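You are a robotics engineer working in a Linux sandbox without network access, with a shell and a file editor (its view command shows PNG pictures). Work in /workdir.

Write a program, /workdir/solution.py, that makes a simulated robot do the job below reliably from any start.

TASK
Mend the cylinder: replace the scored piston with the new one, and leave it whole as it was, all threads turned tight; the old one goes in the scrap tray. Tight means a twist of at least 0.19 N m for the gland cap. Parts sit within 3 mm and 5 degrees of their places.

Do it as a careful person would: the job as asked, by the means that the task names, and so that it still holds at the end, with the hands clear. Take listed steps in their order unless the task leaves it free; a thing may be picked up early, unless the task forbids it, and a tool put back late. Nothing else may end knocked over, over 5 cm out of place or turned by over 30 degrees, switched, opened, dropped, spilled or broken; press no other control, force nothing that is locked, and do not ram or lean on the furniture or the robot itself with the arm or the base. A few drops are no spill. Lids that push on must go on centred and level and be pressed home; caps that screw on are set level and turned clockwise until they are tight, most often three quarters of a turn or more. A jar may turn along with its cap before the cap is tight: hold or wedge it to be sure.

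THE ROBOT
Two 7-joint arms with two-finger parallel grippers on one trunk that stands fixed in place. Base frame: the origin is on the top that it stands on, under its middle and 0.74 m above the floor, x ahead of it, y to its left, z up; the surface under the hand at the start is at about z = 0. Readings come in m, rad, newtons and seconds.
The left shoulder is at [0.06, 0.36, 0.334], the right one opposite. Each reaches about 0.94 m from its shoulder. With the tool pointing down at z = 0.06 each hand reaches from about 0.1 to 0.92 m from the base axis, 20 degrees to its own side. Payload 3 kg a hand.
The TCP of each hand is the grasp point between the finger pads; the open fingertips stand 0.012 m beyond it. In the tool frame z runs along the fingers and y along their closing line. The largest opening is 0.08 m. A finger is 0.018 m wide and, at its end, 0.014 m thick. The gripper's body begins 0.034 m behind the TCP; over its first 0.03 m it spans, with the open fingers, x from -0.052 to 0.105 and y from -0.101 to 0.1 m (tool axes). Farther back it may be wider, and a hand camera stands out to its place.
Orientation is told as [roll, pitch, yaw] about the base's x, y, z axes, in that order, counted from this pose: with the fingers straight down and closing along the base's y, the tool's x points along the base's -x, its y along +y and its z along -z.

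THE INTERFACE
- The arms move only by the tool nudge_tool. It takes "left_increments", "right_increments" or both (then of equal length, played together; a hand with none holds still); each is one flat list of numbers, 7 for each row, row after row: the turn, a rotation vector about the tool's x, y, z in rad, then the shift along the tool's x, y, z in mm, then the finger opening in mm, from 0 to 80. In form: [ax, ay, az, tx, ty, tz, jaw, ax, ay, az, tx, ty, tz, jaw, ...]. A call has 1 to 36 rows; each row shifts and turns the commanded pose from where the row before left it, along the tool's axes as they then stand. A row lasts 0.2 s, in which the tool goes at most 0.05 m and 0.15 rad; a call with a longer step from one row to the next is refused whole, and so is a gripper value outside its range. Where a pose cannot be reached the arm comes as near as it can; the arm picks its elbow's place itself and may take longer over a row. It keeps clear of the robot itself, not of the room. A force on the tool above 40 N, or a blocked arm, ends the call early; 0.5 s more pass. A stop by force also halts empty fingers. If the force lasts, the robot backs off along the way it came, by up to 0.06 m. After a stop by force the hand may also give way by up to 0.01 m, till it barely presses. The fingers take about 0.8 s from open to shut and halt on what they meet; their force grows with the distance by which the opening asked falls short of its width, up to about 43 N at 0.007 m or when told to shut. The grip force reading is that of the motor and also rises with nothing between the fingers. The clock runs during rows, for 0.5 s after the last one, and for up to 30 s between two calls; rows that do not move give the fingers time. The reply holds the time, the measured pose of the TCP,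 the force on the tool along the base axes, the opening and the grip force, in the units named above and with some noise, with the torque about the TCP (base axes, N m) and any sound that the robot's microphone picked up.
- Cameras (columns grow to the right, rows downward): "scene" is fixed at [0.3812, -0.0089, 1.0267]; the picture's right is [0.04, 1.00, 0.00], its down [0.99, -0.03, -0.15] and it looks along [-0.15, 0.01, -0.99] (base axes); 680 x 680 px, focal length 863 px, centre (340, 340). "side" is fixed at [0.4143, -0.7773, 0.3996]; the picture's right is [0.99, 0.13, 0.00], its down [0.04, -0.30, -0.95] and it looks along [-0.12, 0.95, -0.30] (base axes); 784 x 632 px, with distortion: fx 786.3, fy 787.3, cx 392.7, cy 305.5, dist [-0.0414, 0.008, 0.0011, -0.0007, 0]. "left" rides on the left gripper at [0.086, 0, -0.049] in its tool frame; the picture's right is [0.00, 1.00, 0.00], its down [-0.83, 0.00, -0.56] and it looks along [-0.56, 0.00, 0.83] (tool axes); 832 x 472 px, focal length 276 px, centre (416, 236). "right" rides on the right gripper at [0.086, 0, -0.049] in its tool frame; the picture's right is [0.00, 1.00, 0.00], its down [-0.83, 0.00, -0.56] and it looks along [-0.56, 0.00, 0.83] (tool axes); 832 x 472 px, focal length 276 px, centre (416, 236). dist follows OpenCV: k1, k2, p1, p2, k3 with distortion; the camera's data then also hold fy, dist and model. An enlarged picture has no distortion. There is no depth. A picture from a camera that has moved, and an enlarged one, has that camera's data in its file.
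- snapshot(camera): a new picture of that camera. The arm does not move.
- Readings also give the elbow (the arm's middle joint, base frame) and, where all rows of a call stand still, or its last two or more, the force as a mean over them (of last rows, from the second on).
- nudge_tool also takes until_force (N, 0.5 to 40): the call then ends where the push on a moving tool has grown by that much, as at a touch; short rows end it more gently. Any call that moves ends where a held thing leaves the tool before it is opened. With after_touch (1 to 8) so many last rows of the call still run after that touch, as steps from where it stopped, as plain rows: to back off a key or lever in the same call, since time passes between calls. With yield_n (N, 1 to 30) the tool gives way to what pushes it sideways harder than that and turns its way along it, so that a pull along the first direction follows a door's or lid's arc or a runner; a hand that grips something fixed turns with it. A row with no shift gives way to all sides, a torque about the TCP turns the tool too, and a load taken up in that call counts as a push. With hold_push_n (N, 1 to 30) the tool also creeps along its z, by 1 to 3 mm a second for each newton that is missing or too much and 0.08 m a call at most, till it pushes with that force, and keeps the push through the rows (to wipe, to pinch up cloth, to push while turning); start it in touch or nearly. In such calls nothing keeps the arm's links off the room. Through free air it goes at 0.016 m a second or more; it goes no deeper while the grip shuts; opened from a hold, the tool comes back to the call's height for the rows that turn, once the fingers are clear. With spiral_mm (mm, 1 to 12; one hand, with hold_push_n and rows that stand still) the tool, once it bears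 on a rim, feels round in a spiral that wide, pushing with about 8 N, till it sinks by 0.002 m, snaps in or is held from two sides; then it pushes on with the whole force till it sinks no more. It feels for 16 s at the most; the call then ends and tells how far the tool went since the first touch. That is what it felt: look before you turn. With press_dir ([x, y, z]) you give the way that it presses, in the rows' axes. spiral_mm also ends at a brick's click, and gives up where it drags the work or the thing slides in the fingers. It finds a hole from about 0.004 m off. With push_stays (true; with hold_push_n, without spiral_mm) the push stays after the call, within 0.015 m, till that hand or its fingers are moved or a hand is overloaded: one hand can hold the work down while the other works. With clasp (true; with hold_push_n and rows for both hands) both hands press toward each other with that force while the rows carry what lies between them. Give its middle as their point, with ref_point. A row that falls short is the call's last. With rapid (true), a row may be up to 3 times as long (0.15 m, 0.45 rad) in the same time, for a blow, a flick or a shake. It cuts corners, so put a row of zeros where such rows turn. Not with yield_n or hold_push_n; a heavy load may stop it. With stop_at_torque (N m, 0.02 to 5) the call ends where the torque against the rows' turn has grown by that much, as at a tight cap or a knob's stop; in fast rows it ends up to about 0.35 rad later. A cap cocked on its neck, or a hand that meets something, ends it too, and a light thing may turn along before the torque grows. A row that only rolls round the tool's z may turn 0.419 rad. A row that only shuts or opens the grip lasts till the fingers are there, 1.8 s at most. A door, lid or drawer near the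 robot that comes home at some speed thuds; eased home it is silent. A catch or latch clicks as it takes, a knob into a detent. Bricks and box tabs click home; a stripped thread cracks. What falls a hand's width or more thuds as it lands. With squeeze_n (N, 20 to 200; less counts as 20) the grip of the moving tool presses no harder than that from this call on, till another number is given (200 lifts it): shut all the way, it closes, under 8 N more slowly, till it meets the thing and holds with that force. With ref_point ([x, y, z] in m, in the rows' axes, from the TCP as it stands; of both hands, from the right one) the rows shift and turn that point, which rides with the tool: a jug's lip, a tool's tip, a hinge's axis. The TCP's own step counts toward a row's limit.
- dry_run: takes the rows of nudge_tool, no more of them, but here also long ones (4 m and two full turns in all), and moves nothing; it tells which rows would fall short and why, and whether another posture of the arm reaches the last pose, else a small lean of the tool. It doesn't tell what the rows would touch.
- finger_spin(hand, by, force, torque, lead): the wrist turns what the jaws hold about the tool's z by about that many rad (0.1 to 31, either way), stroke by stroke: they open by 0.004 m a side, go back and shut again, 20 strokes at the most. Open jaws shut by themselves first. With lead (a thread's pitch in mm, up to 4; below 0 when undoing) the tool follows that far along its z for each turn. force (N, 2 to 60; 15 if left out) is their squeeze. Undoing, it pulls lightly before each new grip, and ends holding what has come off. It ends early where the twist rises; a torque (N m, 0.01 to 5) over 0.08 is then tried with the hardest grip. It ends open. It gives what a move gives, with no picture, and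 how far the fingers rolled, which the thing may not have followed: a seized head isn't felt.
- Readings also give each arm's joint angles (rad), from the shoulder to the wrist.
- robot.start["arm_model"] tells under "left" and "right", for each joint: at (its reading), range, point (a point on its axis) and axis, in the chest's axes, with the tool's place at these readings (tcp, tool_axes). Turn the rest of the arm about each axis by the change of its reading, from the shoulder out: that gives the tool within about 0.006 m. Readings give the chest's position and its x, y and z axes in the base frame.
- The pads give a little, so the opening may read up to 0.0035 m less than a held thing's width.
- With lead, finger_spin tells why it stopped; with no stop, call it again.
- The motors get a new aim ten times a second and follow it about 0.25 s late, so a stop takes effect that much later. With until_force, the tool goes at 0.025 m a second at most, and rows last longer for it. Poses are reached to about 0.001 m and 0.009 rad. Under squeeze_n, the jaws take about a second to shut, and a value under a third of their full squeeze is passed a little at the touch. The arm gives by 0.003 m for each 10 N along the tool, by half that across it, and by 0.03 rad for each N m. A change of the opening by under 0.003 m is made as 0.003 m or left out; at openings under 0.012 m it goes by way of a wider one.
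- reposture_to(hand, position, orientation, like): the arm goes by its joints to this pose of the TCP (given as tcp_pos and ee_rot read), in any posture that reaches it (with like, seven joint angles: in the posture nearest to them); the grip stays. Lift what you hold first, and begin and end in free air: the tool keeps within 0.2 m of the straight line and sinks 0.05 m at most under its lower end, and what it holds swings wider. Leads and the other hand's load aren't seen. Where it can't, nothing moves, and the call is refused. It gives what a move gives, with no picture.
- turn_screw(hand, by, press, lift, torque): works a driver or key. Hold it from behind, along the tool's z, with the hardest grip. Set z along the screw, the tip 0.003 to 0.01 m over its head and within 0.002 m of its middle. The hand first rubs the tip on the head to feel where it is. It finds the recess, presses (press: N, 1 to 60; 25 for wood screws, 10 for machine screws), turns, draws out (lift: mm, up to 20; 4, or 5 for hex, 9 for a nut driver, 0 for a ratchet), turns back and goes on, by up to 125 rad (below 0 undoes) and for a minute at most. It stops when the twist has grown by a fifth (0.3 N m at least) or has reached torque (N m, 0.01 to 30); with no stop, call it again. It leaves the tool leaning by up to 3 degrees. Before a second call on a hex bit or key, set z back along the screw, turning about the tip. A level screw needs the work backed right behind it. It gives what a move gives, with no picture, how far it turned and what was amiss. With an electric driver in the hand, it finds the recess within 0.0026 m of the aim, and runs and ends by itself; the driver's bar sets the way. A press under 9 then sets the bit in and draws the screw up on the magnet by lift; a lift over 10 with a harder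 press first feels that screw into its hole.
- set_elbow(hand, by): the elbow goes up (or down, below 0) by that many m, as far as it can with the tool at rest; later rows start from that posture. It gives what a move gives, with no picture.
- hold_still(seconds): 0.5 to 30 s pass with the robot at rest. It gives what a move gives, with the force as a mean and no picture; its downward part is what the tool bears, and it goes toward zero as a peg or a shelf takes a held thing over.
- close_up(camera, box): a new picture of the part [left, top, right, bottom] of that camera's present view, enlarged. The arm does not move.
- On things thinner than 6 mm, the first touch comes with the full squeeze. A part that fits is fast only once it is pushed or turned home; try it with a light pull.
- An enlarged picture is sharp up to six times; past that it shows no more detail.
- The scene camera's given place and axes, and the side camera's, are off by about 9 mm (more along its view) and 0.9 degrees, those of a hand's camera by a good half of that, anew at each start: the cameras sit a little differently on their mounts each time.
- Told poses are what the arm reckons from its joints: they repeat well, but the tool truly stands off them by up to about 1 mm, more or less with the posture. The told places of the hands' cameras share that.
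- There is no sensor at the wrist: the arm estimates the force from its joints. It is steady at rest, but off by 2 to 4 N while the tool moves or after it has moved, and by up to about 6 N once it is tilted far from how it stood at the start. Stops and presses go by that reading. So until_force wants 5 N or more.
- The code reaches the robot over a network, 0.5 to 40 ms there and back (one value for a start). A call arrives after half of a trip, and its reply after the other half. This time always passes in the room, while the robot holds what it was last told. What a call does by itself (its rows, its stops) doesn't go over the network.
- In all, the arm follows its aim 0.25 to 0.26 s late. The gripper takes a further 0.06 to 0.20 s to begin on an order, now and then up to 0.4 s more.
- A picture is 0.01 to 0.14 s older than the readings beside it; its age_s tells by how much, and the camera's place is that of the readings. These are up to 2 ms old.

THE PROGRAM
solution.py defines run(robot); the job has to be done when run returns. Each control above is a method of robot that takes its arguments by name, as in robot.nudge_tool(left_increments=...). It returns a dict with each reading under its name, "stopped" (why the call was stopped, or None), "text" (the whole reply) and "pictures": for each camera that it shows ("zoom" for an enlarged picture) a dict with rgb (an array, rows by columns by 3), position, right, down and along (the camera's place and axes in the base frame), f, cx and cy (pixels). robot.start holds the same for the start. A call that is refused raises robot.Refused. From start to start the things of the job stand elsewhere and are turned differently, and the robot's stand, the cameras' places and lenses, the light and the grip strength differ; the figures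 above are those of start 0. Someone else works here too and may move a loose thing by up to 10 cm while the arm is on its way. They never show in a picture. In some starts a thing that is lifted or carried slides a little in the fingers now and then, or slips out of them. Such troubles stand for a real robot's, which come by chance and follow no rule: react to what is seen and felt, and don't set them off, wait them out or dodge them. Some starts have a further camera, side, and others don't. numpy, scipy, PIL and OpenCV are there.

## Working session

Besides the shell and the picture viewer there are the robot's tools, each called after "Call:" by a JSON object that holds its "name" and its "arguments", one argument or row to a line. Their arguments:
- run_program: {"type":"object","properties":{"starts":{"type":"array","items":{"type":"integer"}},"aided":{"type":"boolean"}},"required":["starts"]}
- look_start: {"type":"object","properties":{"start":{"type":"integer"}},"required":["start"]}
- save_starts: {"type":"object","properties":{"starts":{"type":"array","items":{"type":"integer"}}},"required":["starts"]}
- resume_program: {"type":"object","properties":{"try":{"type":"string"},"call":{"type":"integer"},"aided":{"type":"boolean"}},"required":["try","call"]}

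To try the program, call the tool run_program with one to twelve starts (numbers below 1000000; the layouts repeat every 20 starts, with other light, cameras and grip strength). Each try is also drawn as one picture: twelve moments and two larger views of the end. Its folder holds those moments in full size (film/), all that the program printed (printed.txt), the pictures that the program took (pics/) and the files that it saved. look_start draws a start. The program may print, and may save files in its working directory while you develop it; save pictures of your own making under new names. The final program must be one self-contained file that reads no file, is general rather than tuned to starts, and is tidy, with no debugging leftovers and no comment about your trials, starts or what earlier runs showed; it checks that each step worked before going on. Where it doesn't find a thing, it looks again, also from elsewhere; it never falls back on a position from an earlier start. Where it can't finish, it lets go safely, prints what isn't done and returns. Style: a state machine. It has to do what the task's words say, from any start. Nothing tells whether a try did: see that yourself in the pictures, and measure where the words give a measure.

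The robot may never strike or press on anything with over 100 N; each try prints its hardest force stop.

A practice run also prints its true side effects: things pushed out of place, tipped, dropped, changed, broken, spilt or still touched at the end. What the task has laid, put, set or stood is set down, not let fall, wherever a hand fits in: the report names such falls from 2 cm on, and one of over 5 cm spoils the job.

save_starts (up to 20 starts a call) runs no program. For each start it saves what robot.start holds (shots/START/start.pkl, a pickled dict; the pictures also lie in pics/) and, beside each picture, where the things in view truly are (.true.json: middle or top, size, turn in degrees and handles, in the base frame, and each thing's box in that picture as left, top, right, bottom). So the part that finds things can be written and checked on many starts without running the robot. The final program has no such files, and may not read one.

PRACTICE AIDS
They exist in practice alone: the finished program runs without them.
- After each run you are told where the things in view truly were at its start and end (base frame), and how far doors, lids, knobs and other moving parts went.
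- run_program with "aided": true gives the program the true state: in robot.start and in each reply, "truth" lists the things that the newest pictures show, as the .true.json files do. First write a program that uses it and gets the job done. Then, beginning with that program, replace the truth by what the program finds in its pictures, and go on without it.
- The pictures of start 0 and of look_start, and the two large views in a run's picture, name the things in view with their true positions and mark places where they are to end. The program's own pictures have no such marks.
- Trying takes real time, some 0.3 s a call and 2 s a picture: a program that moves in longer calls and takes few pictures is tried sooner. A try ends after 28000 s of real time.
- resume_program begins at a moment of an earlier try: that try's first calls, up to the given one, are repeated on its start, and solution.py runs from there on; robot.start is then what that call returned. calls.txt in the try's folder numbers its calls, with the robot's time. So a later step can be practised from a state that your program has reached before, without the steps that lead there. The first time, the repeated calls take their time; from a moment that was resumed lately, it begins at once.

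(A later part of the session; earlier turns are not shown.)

```bash
cd /workdir && cat dev/p4*.py dev/p5*.py dev/p6*.py
```

```text
# ---------------------------------------------------------------- pictures

MAT, BRASS, RED, BLUE, PALE, DARK, BROWN = np.eye(7, dtype=np.float32)


def ramp(values, low, high):
    return np.clip((values - low) / (high - low), 0, 1)


def log_colours(rgb):
    """Redness and blueness against green, and brightness, all as logarithms."""
    red, green, blue = cv2.split(np.log(cv2.GaussianBlur(rgb.astype(np.float32), (0, 0), 0.8) + 6))
    return np.dstack([red - green, blue - green, green])


def sort_colours(rgb, mat):
    """How much each pixel belongs to each colour. The mat's own colour stands for the light."""
    redness, blueness, brightness = cv2.split(log_colours(rgb) - mat)
    green = 1 - ramp(np.hypot(redness, blueness), 0.09, 0.17)
    red = ramp(redness, 0.6, 0.9)
    brass = ramp(-blueness, 0.14, 0.32) * (1 - red)
    blue = ramp(blueness - redness, 0.12, 0.32)
    plain = np.clip(1 - green - red - brass - blue, 0, 1)
    shade = np.median(brightness[green > 0.5]) if green.mean() > 0.05 else 0.0
    light = ramp(brightness - shade, -0.25, 0.05)
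    pale, dark, warm = plain * light, plain * (1 - light), ramp(redness - blueness, 0.2, 0.32)
    return np.dstack([green, brass, red, blue, pale, dark * (1 - warm), dark * warm]).astype(np.float32)


class View:
    """A picture sorted into colours, with the place of its camera."""

    def __init__(self, picture, mat, mount):
        self.colours = sort_colours(picture["rgb"], mat)
        self.focus, self.centre = picture["f"], np.array([picture["cx"], picture["cy"]]) - 0.5
        self.told_eye = np.array(picture["position"])
        self.told_axes = np.column_stack([unit(np.array(picture[key])) for key in ("right", "down", "along")])
        self.eye, self.axes = self.mounted(mount)

    def mounted(self, mount):
        """The camera's place and axes, if it sits off its told place by this shift and turn."""
        return self.told_eye + self.told_axes @ mount[:3], self.told_axes @ turn(mount[3:])

    def project(self, points):
        local = (points - self.eye) @ self.axes
        return self.centre + self.focus * local[..., :2] / np.maximum(local[..., 2:], 0.01)

    def on_level(self, pixels, z):
        """The points at height z that these pixels show."""
        flat_rays = (np.asarray(pixels, float) - self.centre) / self.focus
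        rays = flat_rays @ self.axes[:, :2].T + self.axes[:, 2]
        return self.eye + rays * (z - self.eye[2]) / np.minimum(rays[..., 2:], -0.05)

    def outlines(self, colour, least):
        """The outlines of the patches of a colour that have at least so many pixels, largest first."""
        mask = np.uint8(self.colours @ colour > 0.5)
        outlines = cv2.findContours(mask, cv2.RETR_EXTERNAL, cv2.CHAIN_APPROX_NONE)[0]
        return sorted((o[:, 0] for o in outlines if cv2.contourArea(o) >= least), key=cv2.contourArea, reverse=True)

    def blobs(self, colour, radius):
        """The middles of blobs of a colour and about this radius on the table, clearest first."""
        share, size = self.colours @ colour, radius * self.focus / self.eye[2]
        response = cv2.GaussianBlur(share, (0, 0), 0.5 * size) - cv2.GaussianBlur(share, (0, 0), 1.4 * size)
        peaks = (response == cv2.dilate(response, np.ones((int(size) | 1,) * 2))) & (response > 0.12)
        return np.argwhere(peaks)[np.argsort(-response[peaks]), ::-1]

    def share(self, colour, points):
        """The share of these points that show a colour; those outside the picture do not."""
        pixels = np.float32(self.project(points))[None]
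        return cv2.remap(self.colours @ colour, pixels, None, cv2.INTER_LINEAR).mean()


class Camera:
    """A hand's camera, with what has been learnt of its light and its mount."""

    def __init__(self, robot, name):
        self.robot, self.name = robot, name
        self.mat, self.mount = None, np.zeros(6)

    def look(self):
        picture = self.robot.snapshot(camera=self.name)["pictures"][self.name]
        if self.mat is None:
            upper_half = picture["rgb"][:len(picture["rgb"]) // 2]
            self.mat = np.median(log_colours(upper_half), axis=(0, 1))
        return View(picture, self.mat, self.mount)

    def zoom(self, view, point, radius):
        """An enlarged picture of what lies round a point in the present view."""
        size = np.array(view.colours.shape[1::-1])
        half = int(np.clip(radius * view.focus / np.linalg.norm(point - view.eye), 40, size[1] / 2))
        middle = np.clip(view.project(point), half, size - half).astype(int)
        box = [int(edge) for edge in (*(middle - half), *(middle + half))]
        return View(self.robot.close_up(camera=self.name, box=box)["pictures"]["zoom"], self.mat, self.mount)


# ---------------------------------------------------------------- matching round parts to pictures
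# A profile lists (radius, height, colour of the surface that leads there) from a part's foot up, in mm.
# A colour of full weight must not show round its surface; one of less weight may.

ANY = np.zeros(7, np.float32)
STEEL, RUST, TAR = PALE + 0.8 * (DARK + BROWN) + 0.2 * MAT, BROWN + 0.6 * (DARK + BRASS), DARK + 0.9 * BROWN
CAP_BODY = ((0, 0, ANY), (26.9, 0, BRASS), (26.9, 22, BRASS), (10, 25, BRASS), (8, 28, TAR))
CAP_ALONE = CAP_BODY + ((0, 28, ANY),)
CAP_ON_ROD = CAP_BODY + ((7.2, 28, ANY), (7.2, 45, ANY), (0, 46, ANY))
OLD_TIP = ((7, 70, ANY), (7, 83.5, ANY), (7.2, 83.5, RED), (7.2, 93, RED), (5.7, 94.3, RED), (0, 94.3, RED))
OLD_PISTON = ((0, 0, ANY), (18, 0, RUST), (18, 22, RUST), (9, 22, RUST), (7, 24, TAR), (7, 83.5, TAR)) + OLD_TIP[2:]
NEW_HEAD = ((0, 0, ANY), (18, 0, ANY), (18, 4.7, ANY), (18, 8.7, BLUE), (18, 12.2, ANY), (18, 18.4, BRASS), (18, 20.5, ANY))
NEW_UPRIGHT = NEW_HEAD + ((17, 21.7, PALE), (7, 21.7, PALE), (7, 92.5, ANY), (5.5, 94.3, ANY), (0, 94.3, PALE))
NEW_TILTED = NEW_HEAD + ((17, 21.7, ANY), (7, 21.7, STEEL), (7, 92.5, STEEL), (5.5, 94.3, ANY), (0, 94.3, ANY))
CIRCLE = np.exp(2j * np.pi * np.arange(32) / 32)


@dataclass
class Place:
    """Where a round part is: the middle of its foot, its axis, and how well the pictures bear that out."""
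    foot: np.ndarray
    axis: np.ndarray = field(default_factory=UP.copy)
    score: float = 0.0

    @property
    def tilted(self):
        return bool(abs(self.axis[2]) < 0.975)

    @property
    def upright(self):
        return bool(self.axis[2] > 0.997)

    @property
    def heading(self):
        return np.arctan2(self.axis[1], self.axis[0])

    def point(self, height):
        return self.foot + height * self.axis


def paint(view, profile, place):
    """Paint a part as the view would show it: surface n as n, the margin round it as n + len(profile).

    Returns the painted window, where that lies in the picture, and how much of the part is in the picture.
    """
    radii, heights = np.array([knot[:2] for knot in profile]).T / 1000
    first, second = across(place.axis)
    circle = np.outer(CIRCLE.real, first) + np.outer(CIRCLE.imag, second)
    rings = view.project(place.point(heights[:, None, None]) + radii[:, None, None] * circle)
    margin = int(np.clip(0.0025 * view.focus / np.linalg.norm(place.foot - view.eye), 2, 30))
    size = view.colours.shape[1::-1]
    low = np.clip(rings.min(axis=(0, 1)) - margin - 1, 0, np.subtract(size, 1)).astype(int)
    high = np.clip(rings.max(axis=(0, 1)) + margin + 2, low + 1, size).astype(int)
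    labels = np.zeros((high - low)[::-1], np.uint8)
    inside = ((rings >= 0) & (rings < size)).all(axis=2).mean()
    rings = np.int32(np.round((rings - low) * 16))
    eye_height = (view.eye - place.foot) @ place.axis
    far_first = sorted(range(1, len(profile)), reverse=True,
                       key=lambda n: (abs(heights[n - 1] + heights[n] - 2 * eye_height), max(radii[n - 1], radii[n])))
    hulls = {n: cv2.convexHull(rings[n - 1:n + 1].reshape(-1, 2)) for n in far_first}
    for n in far_first:
        cv2.polylines(labels, [hulls[n]], True, n + len(profile), 2 * margin, shift=4)
    for n in far_first:
        cv2.fillConvexPoly(labels, hulls[n], n, shift=4)
    return labels, (slice(low[1], high[1]), slice(low[0], high[0])), inside


def match(view, profile, place):
    """From 0 to 1: how far the part's surfaces show their colours, and the margins round them do not."""
    labels, window, inside = paint(view, profile, place)
    colours = np.array([knot[2] for knot in profile])
    wanted = np.vstack([colours, (colours < 1) * colours.any(axis=1, keepdims=True)])
    painted = labels > 0
    labels = labels[painted]
    agreement = np.einsum("ij,ij->i", view.colours[window][painted], wanted[labels])
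    counts = np.bincount(labels, minlength=len(wanted)) * wanted.any(axis=1)
    means = (np.bincount(labels, agreement, len(wanted)) / np.maximum(counts, 1)).reshape(2, -1)
    weights = np.sqrt(counts).reshape(2, -1)
    if weights.sum(axis=1).min() < 5:
        return 0.0
    surfaces = np.exp(np.average(np.log(0.03 + 0.97 * means[0]), weights=weights[0]))
    return min(1, inside + 0.1) * surfaces * np.average(means[1], weights=weights[1])


def fit(views, profile, guess, shifts, turns=(), pivot=0.0):
    """The best match near a guess. The part may move along `shifts` and turn about `turns`, at height `pivot`."""
    def moved(amounts):
        axis = turn(amounts[len(shifts):] @ np.reshape(turns, (-1, 3))) @ guess.axis
        return Place(guess.point(pivot) + amounts[:len(shifts)] @ np.array(shifts) - pivot * axis, axis)

    def misfit(amounts):
        return -np.mean([match(view, profile, moved(amounts)) for view in views])

    best = np.zeros(len(shifts) + len(turns))
    for step in (1.0, -0.3) if len(best) < 5 else (1.0, -0.7, 0.3):
        simplex = np.vstack([best, best + step * np.eye(len(best))])
        result = minimize(misfit, best, method="Nelder-Mead",
                          options=dict(initial_simplex=simplex, xatol=0.02, fatol=1.0, maxfev=50 * len(best)))
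        best = result.x
    return replace(moved(best), score=-result.fun)


def sideways(step=0.004):
    """Shifts for a part whose height is known."""
    return step * np.eye(3)[:2]


def anyways(view, point):
    """Shifts for a part that may be anywhere: across the line of sight, and along it."""
    sight = point - view.eye
    return np.vstack([0.02 * np.linalg.norm(sight) * np.array(across(unit(sight))), 0.04 * sight])


def calibrate(sightings, height):
    """The camera's mount and the place of a fixed point of known height, from (view, point as seen) pairs."""
    def misses(unknown):
        mount, point = unknown[:6], at(unknown[6:], height)
        rows = [mount[:3] / 0.007, mount[3:] / 0.01]
        for view, seen in sightings:
            eye, axes = view.mounted(mount)
            sight = (seen - view.eye) @ view.axes
            miss = (point - eye) @ axes - sight
            along = miss @ unit(sight)
            rows += [(miss - along * unit(sight)) / 0.0004, [along / (0.025 * np.linalg.norm(sight))]]
        return np.concatenate(rows)

    result = least_squares(misses, np.r_[np.zeros(6), sightings[-1][1][:2]], x_scale=0.001)
    return result.x[:6], at(result.x[6:], height), np.abs(result.fun[6:]).max()


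# ---------------------------------------------------------------- the things on the table

@dataclass
class Oblong:
    """A thing with a rectangular outline of one colour."""
    middle: np.ndarray
    along: np.ndarray

    @classmethod
    def find(cls, view, near=None):
        for outline in view.outlines(cls.COLOUR, 1000):
            middle, size, angle = cv2.minAreaRect(np.float32(view.on_level(outline, cls.OUTLINE_HEIGHT)[:, :2] * 1000))
            middle, excess = at(middle, 0) / 1000, np.sort(size) / 1000 - [cls.WIDTH, cls.LENGTH]
            if excess.min() > -0.015 and excess.max() < 0.05 and (near is None or apart(middle, near) < 0.03):
                return cls(middle, heading(np.radians(angle + 90 * (size[1] > size[0]))))
        return None

    def spans(self, point):
        """Whether a point is over it, or nearly so."""
        offset = np.abs((point - self.middle) @ np.column_stack([self.along, np.cross(UP, self.along)]))
        return (offset < np.array([self.LENGTH, self.WIDTH]) / 2 + 0.015).all()

    def point(self, along, across_it, z=0.0):
        return at(self.middle + along * self.along + across_it * np.cross(UP, self.along), z)


class Tray(Oblong):
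    COLOUR, LENGTH, WIDTH, HEIGHT, OUTLINE_HEIGHT, FLOOR = RED, 0.16, 0.12, 0.035, 0.021, 0.004

    def loaded(self, view):
        """Whether something dark is in it."""
        inside = [self.point(a, b, 0.015) for a in np.linspace(-0.06, 0.06, 40) for b in np.linspace(-0.04, 0.04, 27)]
        return view.share(DARK + BROWN, np.array(inside)) > 0.02

    def points(self):
        corners = [self.point(a * self.LENGTH / 2, b * self.WIDTH / 2) for a, b in ((1, 1), (-1, 1), (-1, -1), (1, -1))]
        return np.vstack([sheet_points(corners[i], corners[i - 1] - corners[i], self.HEIGHT * UP) for i in range(4)])


class Fixture(Oblong):
    """The plate with the cylinder clamped in its middle."""
    COLOUR, LENGTH, WIDTH, OUTLINE_HEIGHT = DARK, 0.136, 0.104, 0.01
    # half length, half width and top of the plate, the flange, the clamps and the two ports
    BLOCKS = ((0.068, 0.052, 0.014), (0.035, 0.035, 0.026), (0.056, 0.009, 0.037), (0.008, 0.038, 0.047), (0.008, 0.038, 0.07))
    BARREL_RADIUS, RIM = 0.024, 0.089

    def points(self):
        tops = [sheet_points(self.point(-a, -b, top), 2 * a * self.along, 2 * b * np.cross(UP, self.along), 0.011)
                for a, b, top in self.BLOCKS]
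        return np.vstack(tops + [tube_points(self.middle, UP, self.BARREL_RADIUS, 0.03, self.RIM)])


@dataclass
class Leaflet:
    """The tent of instructions, known by the foot of the page that faces the robot."""
    foot: np.ndarray
    behind: np.ndarray
    reach: float
    WIDTH, HEIGHT, RUN = 0.42, 0.265, 0.13

    @classmethod
    def find(cls, view):
        points = view.on_level(np.vstack(view.outlines(PALE, 2000) + [np.zeros((0, 2))]), 0)
        points = points[(points[:, 0] > 0.3) & (points[:, 0] < 0.61) & (np.abs(points[:, 1]) < 0.55)]
        edge = points[:0]
        for angle in np.radians(np.arange(-45, 46)):
            depths = points @ heading(angle)
            counts, limits = np.histogram(depths, np.arange(-0.2, 1, 0.002))
            on_line = np.abs(depths - limits[np.convolve(counts, np.ones(3), "same").argmax()] - 0.001) < 0.003
            if on_line.sum() > len(edge):
                edge, behind = points[on_line], heading(angle)
        if len(edge) < 50:
            return None
        along = np.cross(UP, behind)
        low, high = np.percentile(edge @ along, [1, 99])
        foot = behind * np.mean(edge @ behind) + along * (low + high) / 2
        return cls(foot, behind, max(cls.WIDTH - (high - low) / 2, (high - low) / 2))

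    def points(self):
        half = self.reach * np.cross(UP, self.behind)
        return sheet_points(self.foot - half, 2 * half, self.RUN * self.behind + self.HEIGHT * UP)

    def covers(self, view, pixels):
        """Which of these pixels show the page."""
        page = cv2.convexHull(np.float32(view.project(self.points())))
        return np.array([cv2.pointPolygonTest(page, (float(u), float(v)), False) > 0 for u, v in pixels], bool)


@dataclass(frozen=True)
class Grip:
    """Where the fingers close on a part: across its axis or, `aside` from that, on two end faces."""
    height: float
    width: float
    aside: float = 0.0

    @property
    def jaw(self):
        return self.width + 0.016

    @property
    def boxes(self):
        return hand_boxes(self.width, self.jaw)


@dataclass(frozen=True, eq=False)
class Part:
    """A loose round part."""
    name: str
    upright: tuple      # its profile as it shows when it stands
    tilted: tuple       # and when it does not
    colour: np.ndarray  # of the blob that its thick end makes in a picture
    sure: float         # the score from which one picture shows that it stands
    blind: float        # within this angle from its axis, too little of it shows to know it by
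    radius: float       # of its thick end
    length: float
    droop: float        # of its axis when it lies on its side
    steady: float       # the tilt from which it surely comes to stand by itself
    grips: tuple        # the first is the one to fit it with
    MIDDLE = 0.013      # the height of the thick end's middle

    def profile(self, place):
        return self.tilted if place.tilted else self.upright

    def points(self, place):
        return np.vstack([tube_points(place.foot, place.axis, self.radius, 0, 0.024),
                          tube_points(place.foot, place.axis, 0.007, 0, self.length)])

    def worth(self, view, place):
        """The score of a match, less if the part is seen end on."""
        side_on = np.linalg.norm(np.cross(place.axis, unit(place.foot - view.eye)))
        return place.score * (1 if side_on >= self.blind else side_on / self.blind)

    def fit_level(self, view, guess):
        """Match it resting as in the guess, but shifted or, if it is tilted, turned."""
        return fit([view], self.profile(guess), guess, sideways(), [0.1 * UP] * guess.tilted, self.MIDDLE)

    def fit_free(self, views, guess):
        shifts, turns = anyways(views[0], guess.foot) / 2, 0.2 * np.array(across(guess.axis))
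        return fit(views, self.profile(guess), guess, shifts, turns, self.MIDDLE)

    def fit_fallen(self, view, pixel):
        """Match it resting anyhow, with its thick end near this pixel."""
        guesses = [seen_at(view, pixel, self.radius, axis) for axis in ALL_AXES]
        guesses = [replace(guess, score=match(view, self.profile(guess), guess)) for guess in guesses]
        guesses.sort(key=lambda guess: -self.worth(view, guess))
        distinct = [guess for n, guess in enumerate(guesses) if all(guess.axis @ other.axis < 0.7 for other in guesses[:n])]
        return max((self.fit_free([view], guess) for guess in distinct[:3]), key=lambda place: self.worth(view, place))

    def fit_jointly(self, views, places):
        """Match it in several views at once, from the places that they gave one by one."""
        sights = [unit(place.point(self.MIDDLE) - view.eye) for view, place in zip(views, places)]
        flats = [np.eye(3) - np.outer(sight, sight) for sight in sights]
        middle = np.linalg.solve(sum(flats), sum(flat @ view.eye for flat, view in zip(flats, views)))
        best = max((self.fit_free(views, Place(middle - self.MIDDLE * place.axis, place.axis)) for place in places),
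                   key=lambda place: place.score)
        if best.upright:
            best.axis = UP
        lowest = self.points(best)[:, 2].min()
        return replace(best, foot=best.foot - UP * lowest * (lowest < 0.003))


PISTON = dict(sure=0.65, blind=0.2, radius=0.018, length=0.094, droop=0.15, steady=0.24, grips=(
    Grip(0.08, 0.014), Grip(0.058, 0.014), Grip(0.037, 0.014), Grip(0.011, 0.036), Grip(0.011, 0.022, aside=0.021)))
OLD = Part("scored piston", OLD_PISTON, OLD_PISTON, BROWN, **PISTON)
NEW = Part("new piston", NEW_UPRIGHT, NEW_TILTED, PALE + 6 * BLUE, **PISTON)
CAP = Part("gland cap", CAP_ALONE, CAP_ALONE, BRASS, sure=0.87, blind=0.0, radius=0.027, length=0.028, droop=0.0,
           steady=0.6, grips=(Grip(0.015, 0.054), Grip(0.012, 0.024, aside=0.024)))
ALL_AXES = [UP, -UP] + [heading(angle) * np.cos(rise) + UP * np.sin(rise)
                        for rise in (-0.15, 0.3, 0.9) for angle in np.arange(16) * np.pi / 8]


def seen_at(view, pixel, z, axis=UP):
    """The place of a part whose thick end's middle shows in this pixel and is at height z."""
    return Place(view.on_level(pixel, z) - Part.MIDDLE * axis, axis)
```

```bash
cd /workdir && sed -n 1,330p dev/p7*.py
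```

```text
# ---------------------------------------------------------------- the job

BORE_FLOOR, CAP_HOME = 0.026, 0.074             # the heights of a piston's foot and of the tight cap's
THREAD, LEAD = 6 * np.pi, 0.0015 / (2 * np.pi)  # the cap's thread: its length, and its rise for each rad
STOP_TWIST, TIGHT_TWIST, TIGHT_SQUEEZE = 0.3, 0.32, 24
ABOVE_ALL = 0.135
MOST_PITCH, RIGHTING_PITCH = 1.1, 0.7
GRIP_PITCHES = (0.0, 0.18, -0.18, 0.36, -0.36, 0.45, -0.45, 0.6, RIGHTING_PITCH, 0.8, 0.95)
GOOD_MATCH, FAIR_MATCH = 0.7, 0.5
MOST_TROUBLES, MOST_STEPS, MOST_STROKES = 14, 120, 8

PARKED = Pose(np.array([0.45, -0.6, 0.4]), -0.5)
SURVEYS = [Pose.pitched([0.3, -0.03, 0.36], 0.0, 0.18), Pose.pitched([0.36, -0.2, 0.34], 0.0, 0.45),
           Pose.pitched([0.42, 0.2, 0.34], 0.0, 0.45), Pose.pitched([0.46, -0.03, 0.36], 0.0, 0.65)]


class State(Enum):
    PREPARE = auto()
    ASSESS = auto()
    MEASURE = auto()
    UNSCREW = auto()
    TAKE = auto()
    PUT_DOWN = auto()
    SCRAP = auto()
    INSERT = auto()
    SEAT = auto()
    TIGHTEN = auto()
    RECOVER = auto()
    RELEASE = auto()
    DONE = auto()


def clears_table(grip, pose):
    return heights_of(grip.boxes, pose).min() > 0.001


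@dataclass
class Hold:
    """A part in the fingers, with its place in the tool frame."""
    part: Part
    grip: Grip
    place: Place

    @classmethod
    def of(cls, part, grip, place, pose):
        return cls(part, grip, Place(pose.axes.T @ (place.foot - pose.pos), pose.axes.T @ place.axis))

    @property
    def standing_pitch(self):
        """The hand's pitch at which the part is upright."""
        return np.arctan2(self.place.axis[0], -self.place.axis[2])

    def ways_down(self):
        """The (cost, pitch, whether it then stands) of setting it down. It may settle a little by itself."""
        if self.grip.aside:
            return [(10.0, 0.0, False)]
        stand, side, ways = self.standing_pitch, np.pi / 2 + self.part.droop, set()
        for exact, slack, stands in ((stand, self.part.steady, True), (wrap(stand + side), 0.24, False),
                                     (wrap(stand - side), 0.24, False)):
            for pitch in (exact - np.clip(exact, -ease, ease) for ease in np.linspace(0, slack, 4)):
                if abs(pitch) <= MOST_PITCH and clears_table(self.grip, self.pose_on(np.zeros(3), 0, pitch)):
                    ways.add((10 * (not stands) + 6 * abs(exact - pitch) + 2 * abs(pitch), round(pitch, 4), stands))
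        return sorted(ways)

    def place_at(self, pose):
        return Place(pose.pos + pose.axes @ self.place.foot, pose.axes @ self.place.axis)

    def pose_on(self, spot, yaw, pitch):
        """The pose in which the part's middle is over a spot and its lowest point at the spot's height."""
        place = self.place_at(Pose.pitched(np.zeros(3), yaw, pitch))
        lowest = self.part.points(place)[:, 2].min()
        return Pose.pitched(spot - at(place.point(self.part.length / 2), lowest), yaw, pitch)


@dataclass
class Option:
    """A pose to grip or let go in; `then` is one for the part's first grip that has to be possible afterwards."""
    cost: float
    pose: Pose
    grip: Grip
    then: Pose = None


class Job:
    """Each state is the method of that name, which returns the next state or raises Trouble."""

    def __init__(self, robot):
        self.robot = robot
        self.hand, self.idle_hand, self.camera = Hand(robot, "left"), Hand(robot, "right"), Camera(robot, "left")
        self.fixture = self.tray = self.leaflet = None
        self.places, self.glimpses = {}, {}
        self.sightings, self.calibrated = [], False
        self.wanted = self.hold = None
        self.chosen, self.failed = None, []
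        self.parked = self.scrapped = self.fitted = self.tight = False

    def run(self):
        state, troubles = State.PREPARE, 0
        for _ in range(MOST_STEPS):
            if state is State.DONE:
                print("Done: the new piston is in, the cap is tight and the scored piston is in the scrap tray.")
                return
            if troubles >= MOST_TROUBLES:
                break
            try:
                state = getattr(self, state.name.lower())()
            except (Trouble, self.robot.Refused) as trouble:
                print(f"{state.name}: {trouble}")
                state = State.RELEASE if state is State.RECOVER and self.hold else State.RECOVER
                troubles += 1
        self.give_up()

    def on_axis(self, z):
        return at(self.fixture.middle, z)

    # ------------------------------------------------------------ states

    def prepare(self):
        """Take the right arm out of the way."""
        idle = self.idle_hand
        idle.queue, idle.aim = [], idle.pose
        idle.to(idle.aim.height(max(idle.aim.pos[2], 0.34)), PARKED).go()
        self.parked = True
        self.hand.to(self.hand.aim.height(max(self.hand.aim.pos[2], 0.34)))
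        return State.ASSESS

    def assess(self):
        """Look the table over, from other places too if need be, and choose the next step."""
        self.glimpses = {part: [] for part in (OLD, NEW, CAP)}
        for pose in SURVEYS:
            if pose is not SURVEYS[0] and not self.hand.reaches(pose):
                continue
            self.travel(pose)
            view = self.camera.look()
            self.tray = Tray.find(view) or self.tray
            if pose is SURVEYS[0] and not self.hold:
                self.leaflet = Leaflet.find(view) or self.leaflet
            state = self.tray and self.next_step(view)
            if state:
                return state
        if self.wanted is NEW and self.scrapped:
            print("The new piston is not on the table: feeling for it in the bore.")
            self.places[NEW] = Place(self.on_axis(BORE_FLOOR))
            return State.TAKE
        raise Trouble(f"the {self.wanted.name if self.tray else 'scrap tray'} is nowhere to be seen")

    def measure(self):
        """See the cap from two opposite sides, which gives both the cylinder's axis and the camera's mount."""
        low, _ = self.hover_over_cylinder()
        for yaw in (low + np.pi, low):
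            self.hand.roll(yaw).wait().go()
            view, cap = self.cap_on_cylinder(self.camera.look())
            if cap.score < GOOD_MATCH:
                raise Trouble("the cap does not look as it should")
            self.sightings.append((view, cap.point(Part.MIDDLE)))
        mount, middle, worst = calibrate(self.sightings, CAP_HOME + Part.MIDDLE)
        if worst > 5:
            raise Trouble("the views of the cap disagree")
        self.camera.mount, self.fixture.middle, self.calibrated = mount, at(middle, 0), True
        return State.UNSCREW

    def unscrew(self):
        """Undo the cap stroke by stroke, till a light pull lifts it."""
        hand, self.tight = self.hand, False
        low, high = self.hover_over_cylinder()
        foot = self.inspect_cap().foot[2]
        for _ in range(MOST_STROKES):
            self.grip_cap(foot, low)
            rise = np.clip(CAP_HOME + THREAD * LEAD - foot, 0, (high - low) * LEAD)
            hand.roll(high, rise).go(free=False)
            foot, turned = foot + rise, hand.aim
            if rise < (high - low) * LEAD and not hand.feel(turned.pos + 0.008 * UP, 10):
                self.lift(Hold.of(CAP, CAP.grips[0], Place(self.on_axis(foot)), turned))
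                return State.PUT_DOWN
        raise Trouble("the cap does not come off")

    def take(self):
        """Pick up the wanted part, after a close look at it."""
        hand, part, place = self.hand, self.wanted, self.places[self.wanted]
        option = self.choose(self.grips_on(part, place), part)
        pose, grip = option.pose, option.grip
        hand.open(WIDE_OPEN)
        self.travel(pose.shifted(0.052 * UP))
        if place.foot[2] != BORE_FLOOR:
            pose, place = self.home_in(part, place, pose)
        hand.open(grip.jaw).go()
        if hand.feel(pose.pos) and hand.aim.pos[2] > pose.pos[2] + 0.003:
            raise Trouble(f"the fingers met something on their way to the {part.name}")
        hand.shut().go(free=False, squeeze_n=200)
        if not hand.grips(grip.width):
            raise Trouble(f"the fingers missed the {part.name}")
        self.lift(Hold.of(part, grip, place, pose))
        if part is OLD:
            return State.SCRAP
        if not place.upright or grip is not part.grips[0] or abs(pose.pitch) > 0.4:
            return State.PUT_DOWN
        return State.INSERT if part is NEW else State.SEAT

    def put_down(self):
        """Stand the held part on a free spot of the table, or else lay it there so that the next grip can."""
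        hold, part = self.hold, self.hold.part
        obstacles, options = self.obstacles(part), []
        for spot in (np.array([x, y, 0]) for x in np.arange(0.18, 0.47, 0.04) for y in np.arange(-0.4, 0.41, 0.04)):
            room = apart(obstacles, spot).min()
            if room < 0.055 or self.tray.spans(spot) or self.from_shoulders(spot) < 0.25:
                continue
            cost = 10 * apart(spot, self.fixture.middle) + 20 * max(0, 0.09 - room) + self.cramping(spot)
            for option, stands in self.ways_onto(spot, cost):
                place = hold.place_at(option.pose)
                rightings = [self.pose_for(place, part.grips[0], yaw, RIGHTING_PITCH)
                             for yaw in self.yaws(spot, place.heading, 2 * np.pi)]
                options += [option] if stands else [replace(option, then=pose) for pose in rightings]
        self.set_down(options, MAT, 0.04)
        return State.ASSESS

    def scrap(self):
        """Set the scored piston down in the tray."""
        spots = [self.tray.point(a, b, Tray.FLOOR) for a in (0, -0.03, 0.03) for b in (0, -0.018, 0.018)]
        self.set_down([option for spot in spots for option, _ in
                       self.ways_onto(spot, 20 * apart(spot, self.tray.middle) + self.cramping(spot))], RED, 0.032)
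        self.scrapped = True
        return State.ASSESS

    def insert(self):
        """Lower the new piston down to the floor of the bore."""
        self.mate(BORE_FLOOR, surely_home=0.03, surely_in=0.03)
        self.fitted = True
        return State.ASSESS

    def seat(self):
        """Lower the cap over the rod onto the start of its thread."""
        self.mate(CAP_HOME + THREAD * LEAD, surely_home=0.002, surely_in=0.019)
        return State.TIGHTEN

    def tighten(self):
        """Screw the cap down, the last stretch slowly, till it bears the twist and is back at its height."""
        hand = self.hand
        low, high = self.hover_over_cylinder()
        cap = self.inspect_cap()
        if cap.foot[2] > CAP_HOME + THREAD * LEAD + 0.0025 or apart(cap.foot, self.fixture.middle) > 0.0025:
            print("The cap does not sit on its thread.")
            return State.UNSCREW
        to_go = np.clip((cap.foot[2] - CAP_HOME) / LEAD, 0, THREAD)
        for _ in range(MOST_STROKES):
            self.grip_cap(CAP_HOME + to_go * LEAD, high, TIGHT_SQUEEZE)
            quick = np.clip(to_go - 2.0, 0, high - low)
            met = (hand.screw(high - quick, -quick * LEAD, ROW_ROLL, STOP_TWIST)
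                   or hand.screw(low, -min(high - quick - low, to_go - quick) * LEAD, 0.1, STOP_TWIST))
            to_go = max(0.0, to_go - (high - hand.aim.yaw))
            if (met or to_go == 0) and self.twist_borne() >= TIGHT_TWIST:
                break
        else:
            raise Trouble("the cap does not come tight")
        hand.to(hand.aim.height(ABOVE_ALL + 0.012)).wait().go()
        if self.inspect_cap().foot[2] > CAP_HOME + 0.0015:
            print("The cap is stuck short of its place.")
            return State.UNSCREW
        self.tight = True
        return State.ASSESS

    def recover(self):
        """Keep what is still safely held, let go of anything else, and rise clear."""
        hand = self.hand
        self.failed += [self.chosen] if self.chosen else []
        self.chosen, hand.queue = None, []
        hand.wait().play()
        hand.aim = hand.pose
        if self.hold and not hand.grips(self.hold.grip.width):
            self.hold = None
        if not self.hold and hand.jaw == 0 and hand.read("opening") > 0.005:
            hand.open(min(WIDE_OPEN, hand.read("opening") + 0.012))
        self.rise()
        return State.ASSESS if self.parked else State.PREPARE

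    def release(self):
        """Lower what cannot be carried away till it rests on something, and let go of it."""
        hand = self.hand
        hand.queue, hand.aim = [], hand.pose
        with suppress(Trouble):
            hand.feel(at(hand.aim.pos, 0.01))
        hand.aim = hand.pose
        self.let_go()
        return State.ASSESS

    def give_up(self):
        """Let go safely and say what is left to do."""
        for step in (self.recover, self.put_down, self.recover, self.release):
            try:
                if self.hold or step == self.recover:
                    step()
            except (Trouble, self.robot.Refused) as trouble:
                print(f"While stopping: {trouble}")
        left = [text for done, text in ((self.scrapped, "the scored piston is not in the scrap tray"),
                                        (self.fitted, "the new piston is not in the cylinder"),
                                        (self.tight, "the cap has not been put back and tightened")) if not done]
        print(f"Not finished: {'; '.join(left) or 'the last check was not passed'}.")

    # ------------------------------------------------------------ looking

    def next_step(self, view):
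        """The step that this view calls for, or None if it does not show the part needed for that."""
        if self.hold:
            return State.SCRAP if self.hold.part is OLD else State.PUT_DOWN
        if not self.calibrated:
            return self.first_step(view)
        close, cap = self.cap_on_cylinder(view)
        capped = cap.score > GOOD_MATCH and apart(cap.foot, self.fixture.middle) < 0.01
        in_bore = Place(self.on_axis(BORE_FLOOR))
        tip = fit([close], OLD_TIP, in_bore, sideways(0.001))
        old_in_bore = tip.score > GOOD_MATCH and apart(tip.foot, in_bore.foot) < 0.005
        if old_in_bore:
            self.places[OLD] = in_bore
        self.scrapped = self.scrapped and not old_in_bore and self.tray.loaded(view)
        missing = [part for part, in_place in ((OLD, old_in_bore or self.scrapped), (NEW, self.fitted), (CAP, capped))
                   if not in_place and not self.spot(view, part)]
        if capped and not self.fitted:
            return State.UNSCREW
        self.wanted = next((part for part, done in ((OLD, self.scrapped), (NEW, self.fitted), (CAP, capped))
                            if not done), None)
        if self.wanted is None:
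            return State.DONE if self.tight else State.TIGHTEN
        return None if self.wanted in missing else State.TAKE

    def first_step(self, view):
        """Find the cylinder by its cap and its plate, and the new piston."""
        self.wanted = CAP
        for close, pixel in self.close_looks(view, CAP):
            cap = fit([close], CAP_ON_ROD, seen_at(close, pixel, CAP_HOME + Part.MIDDLE), sideways())
```

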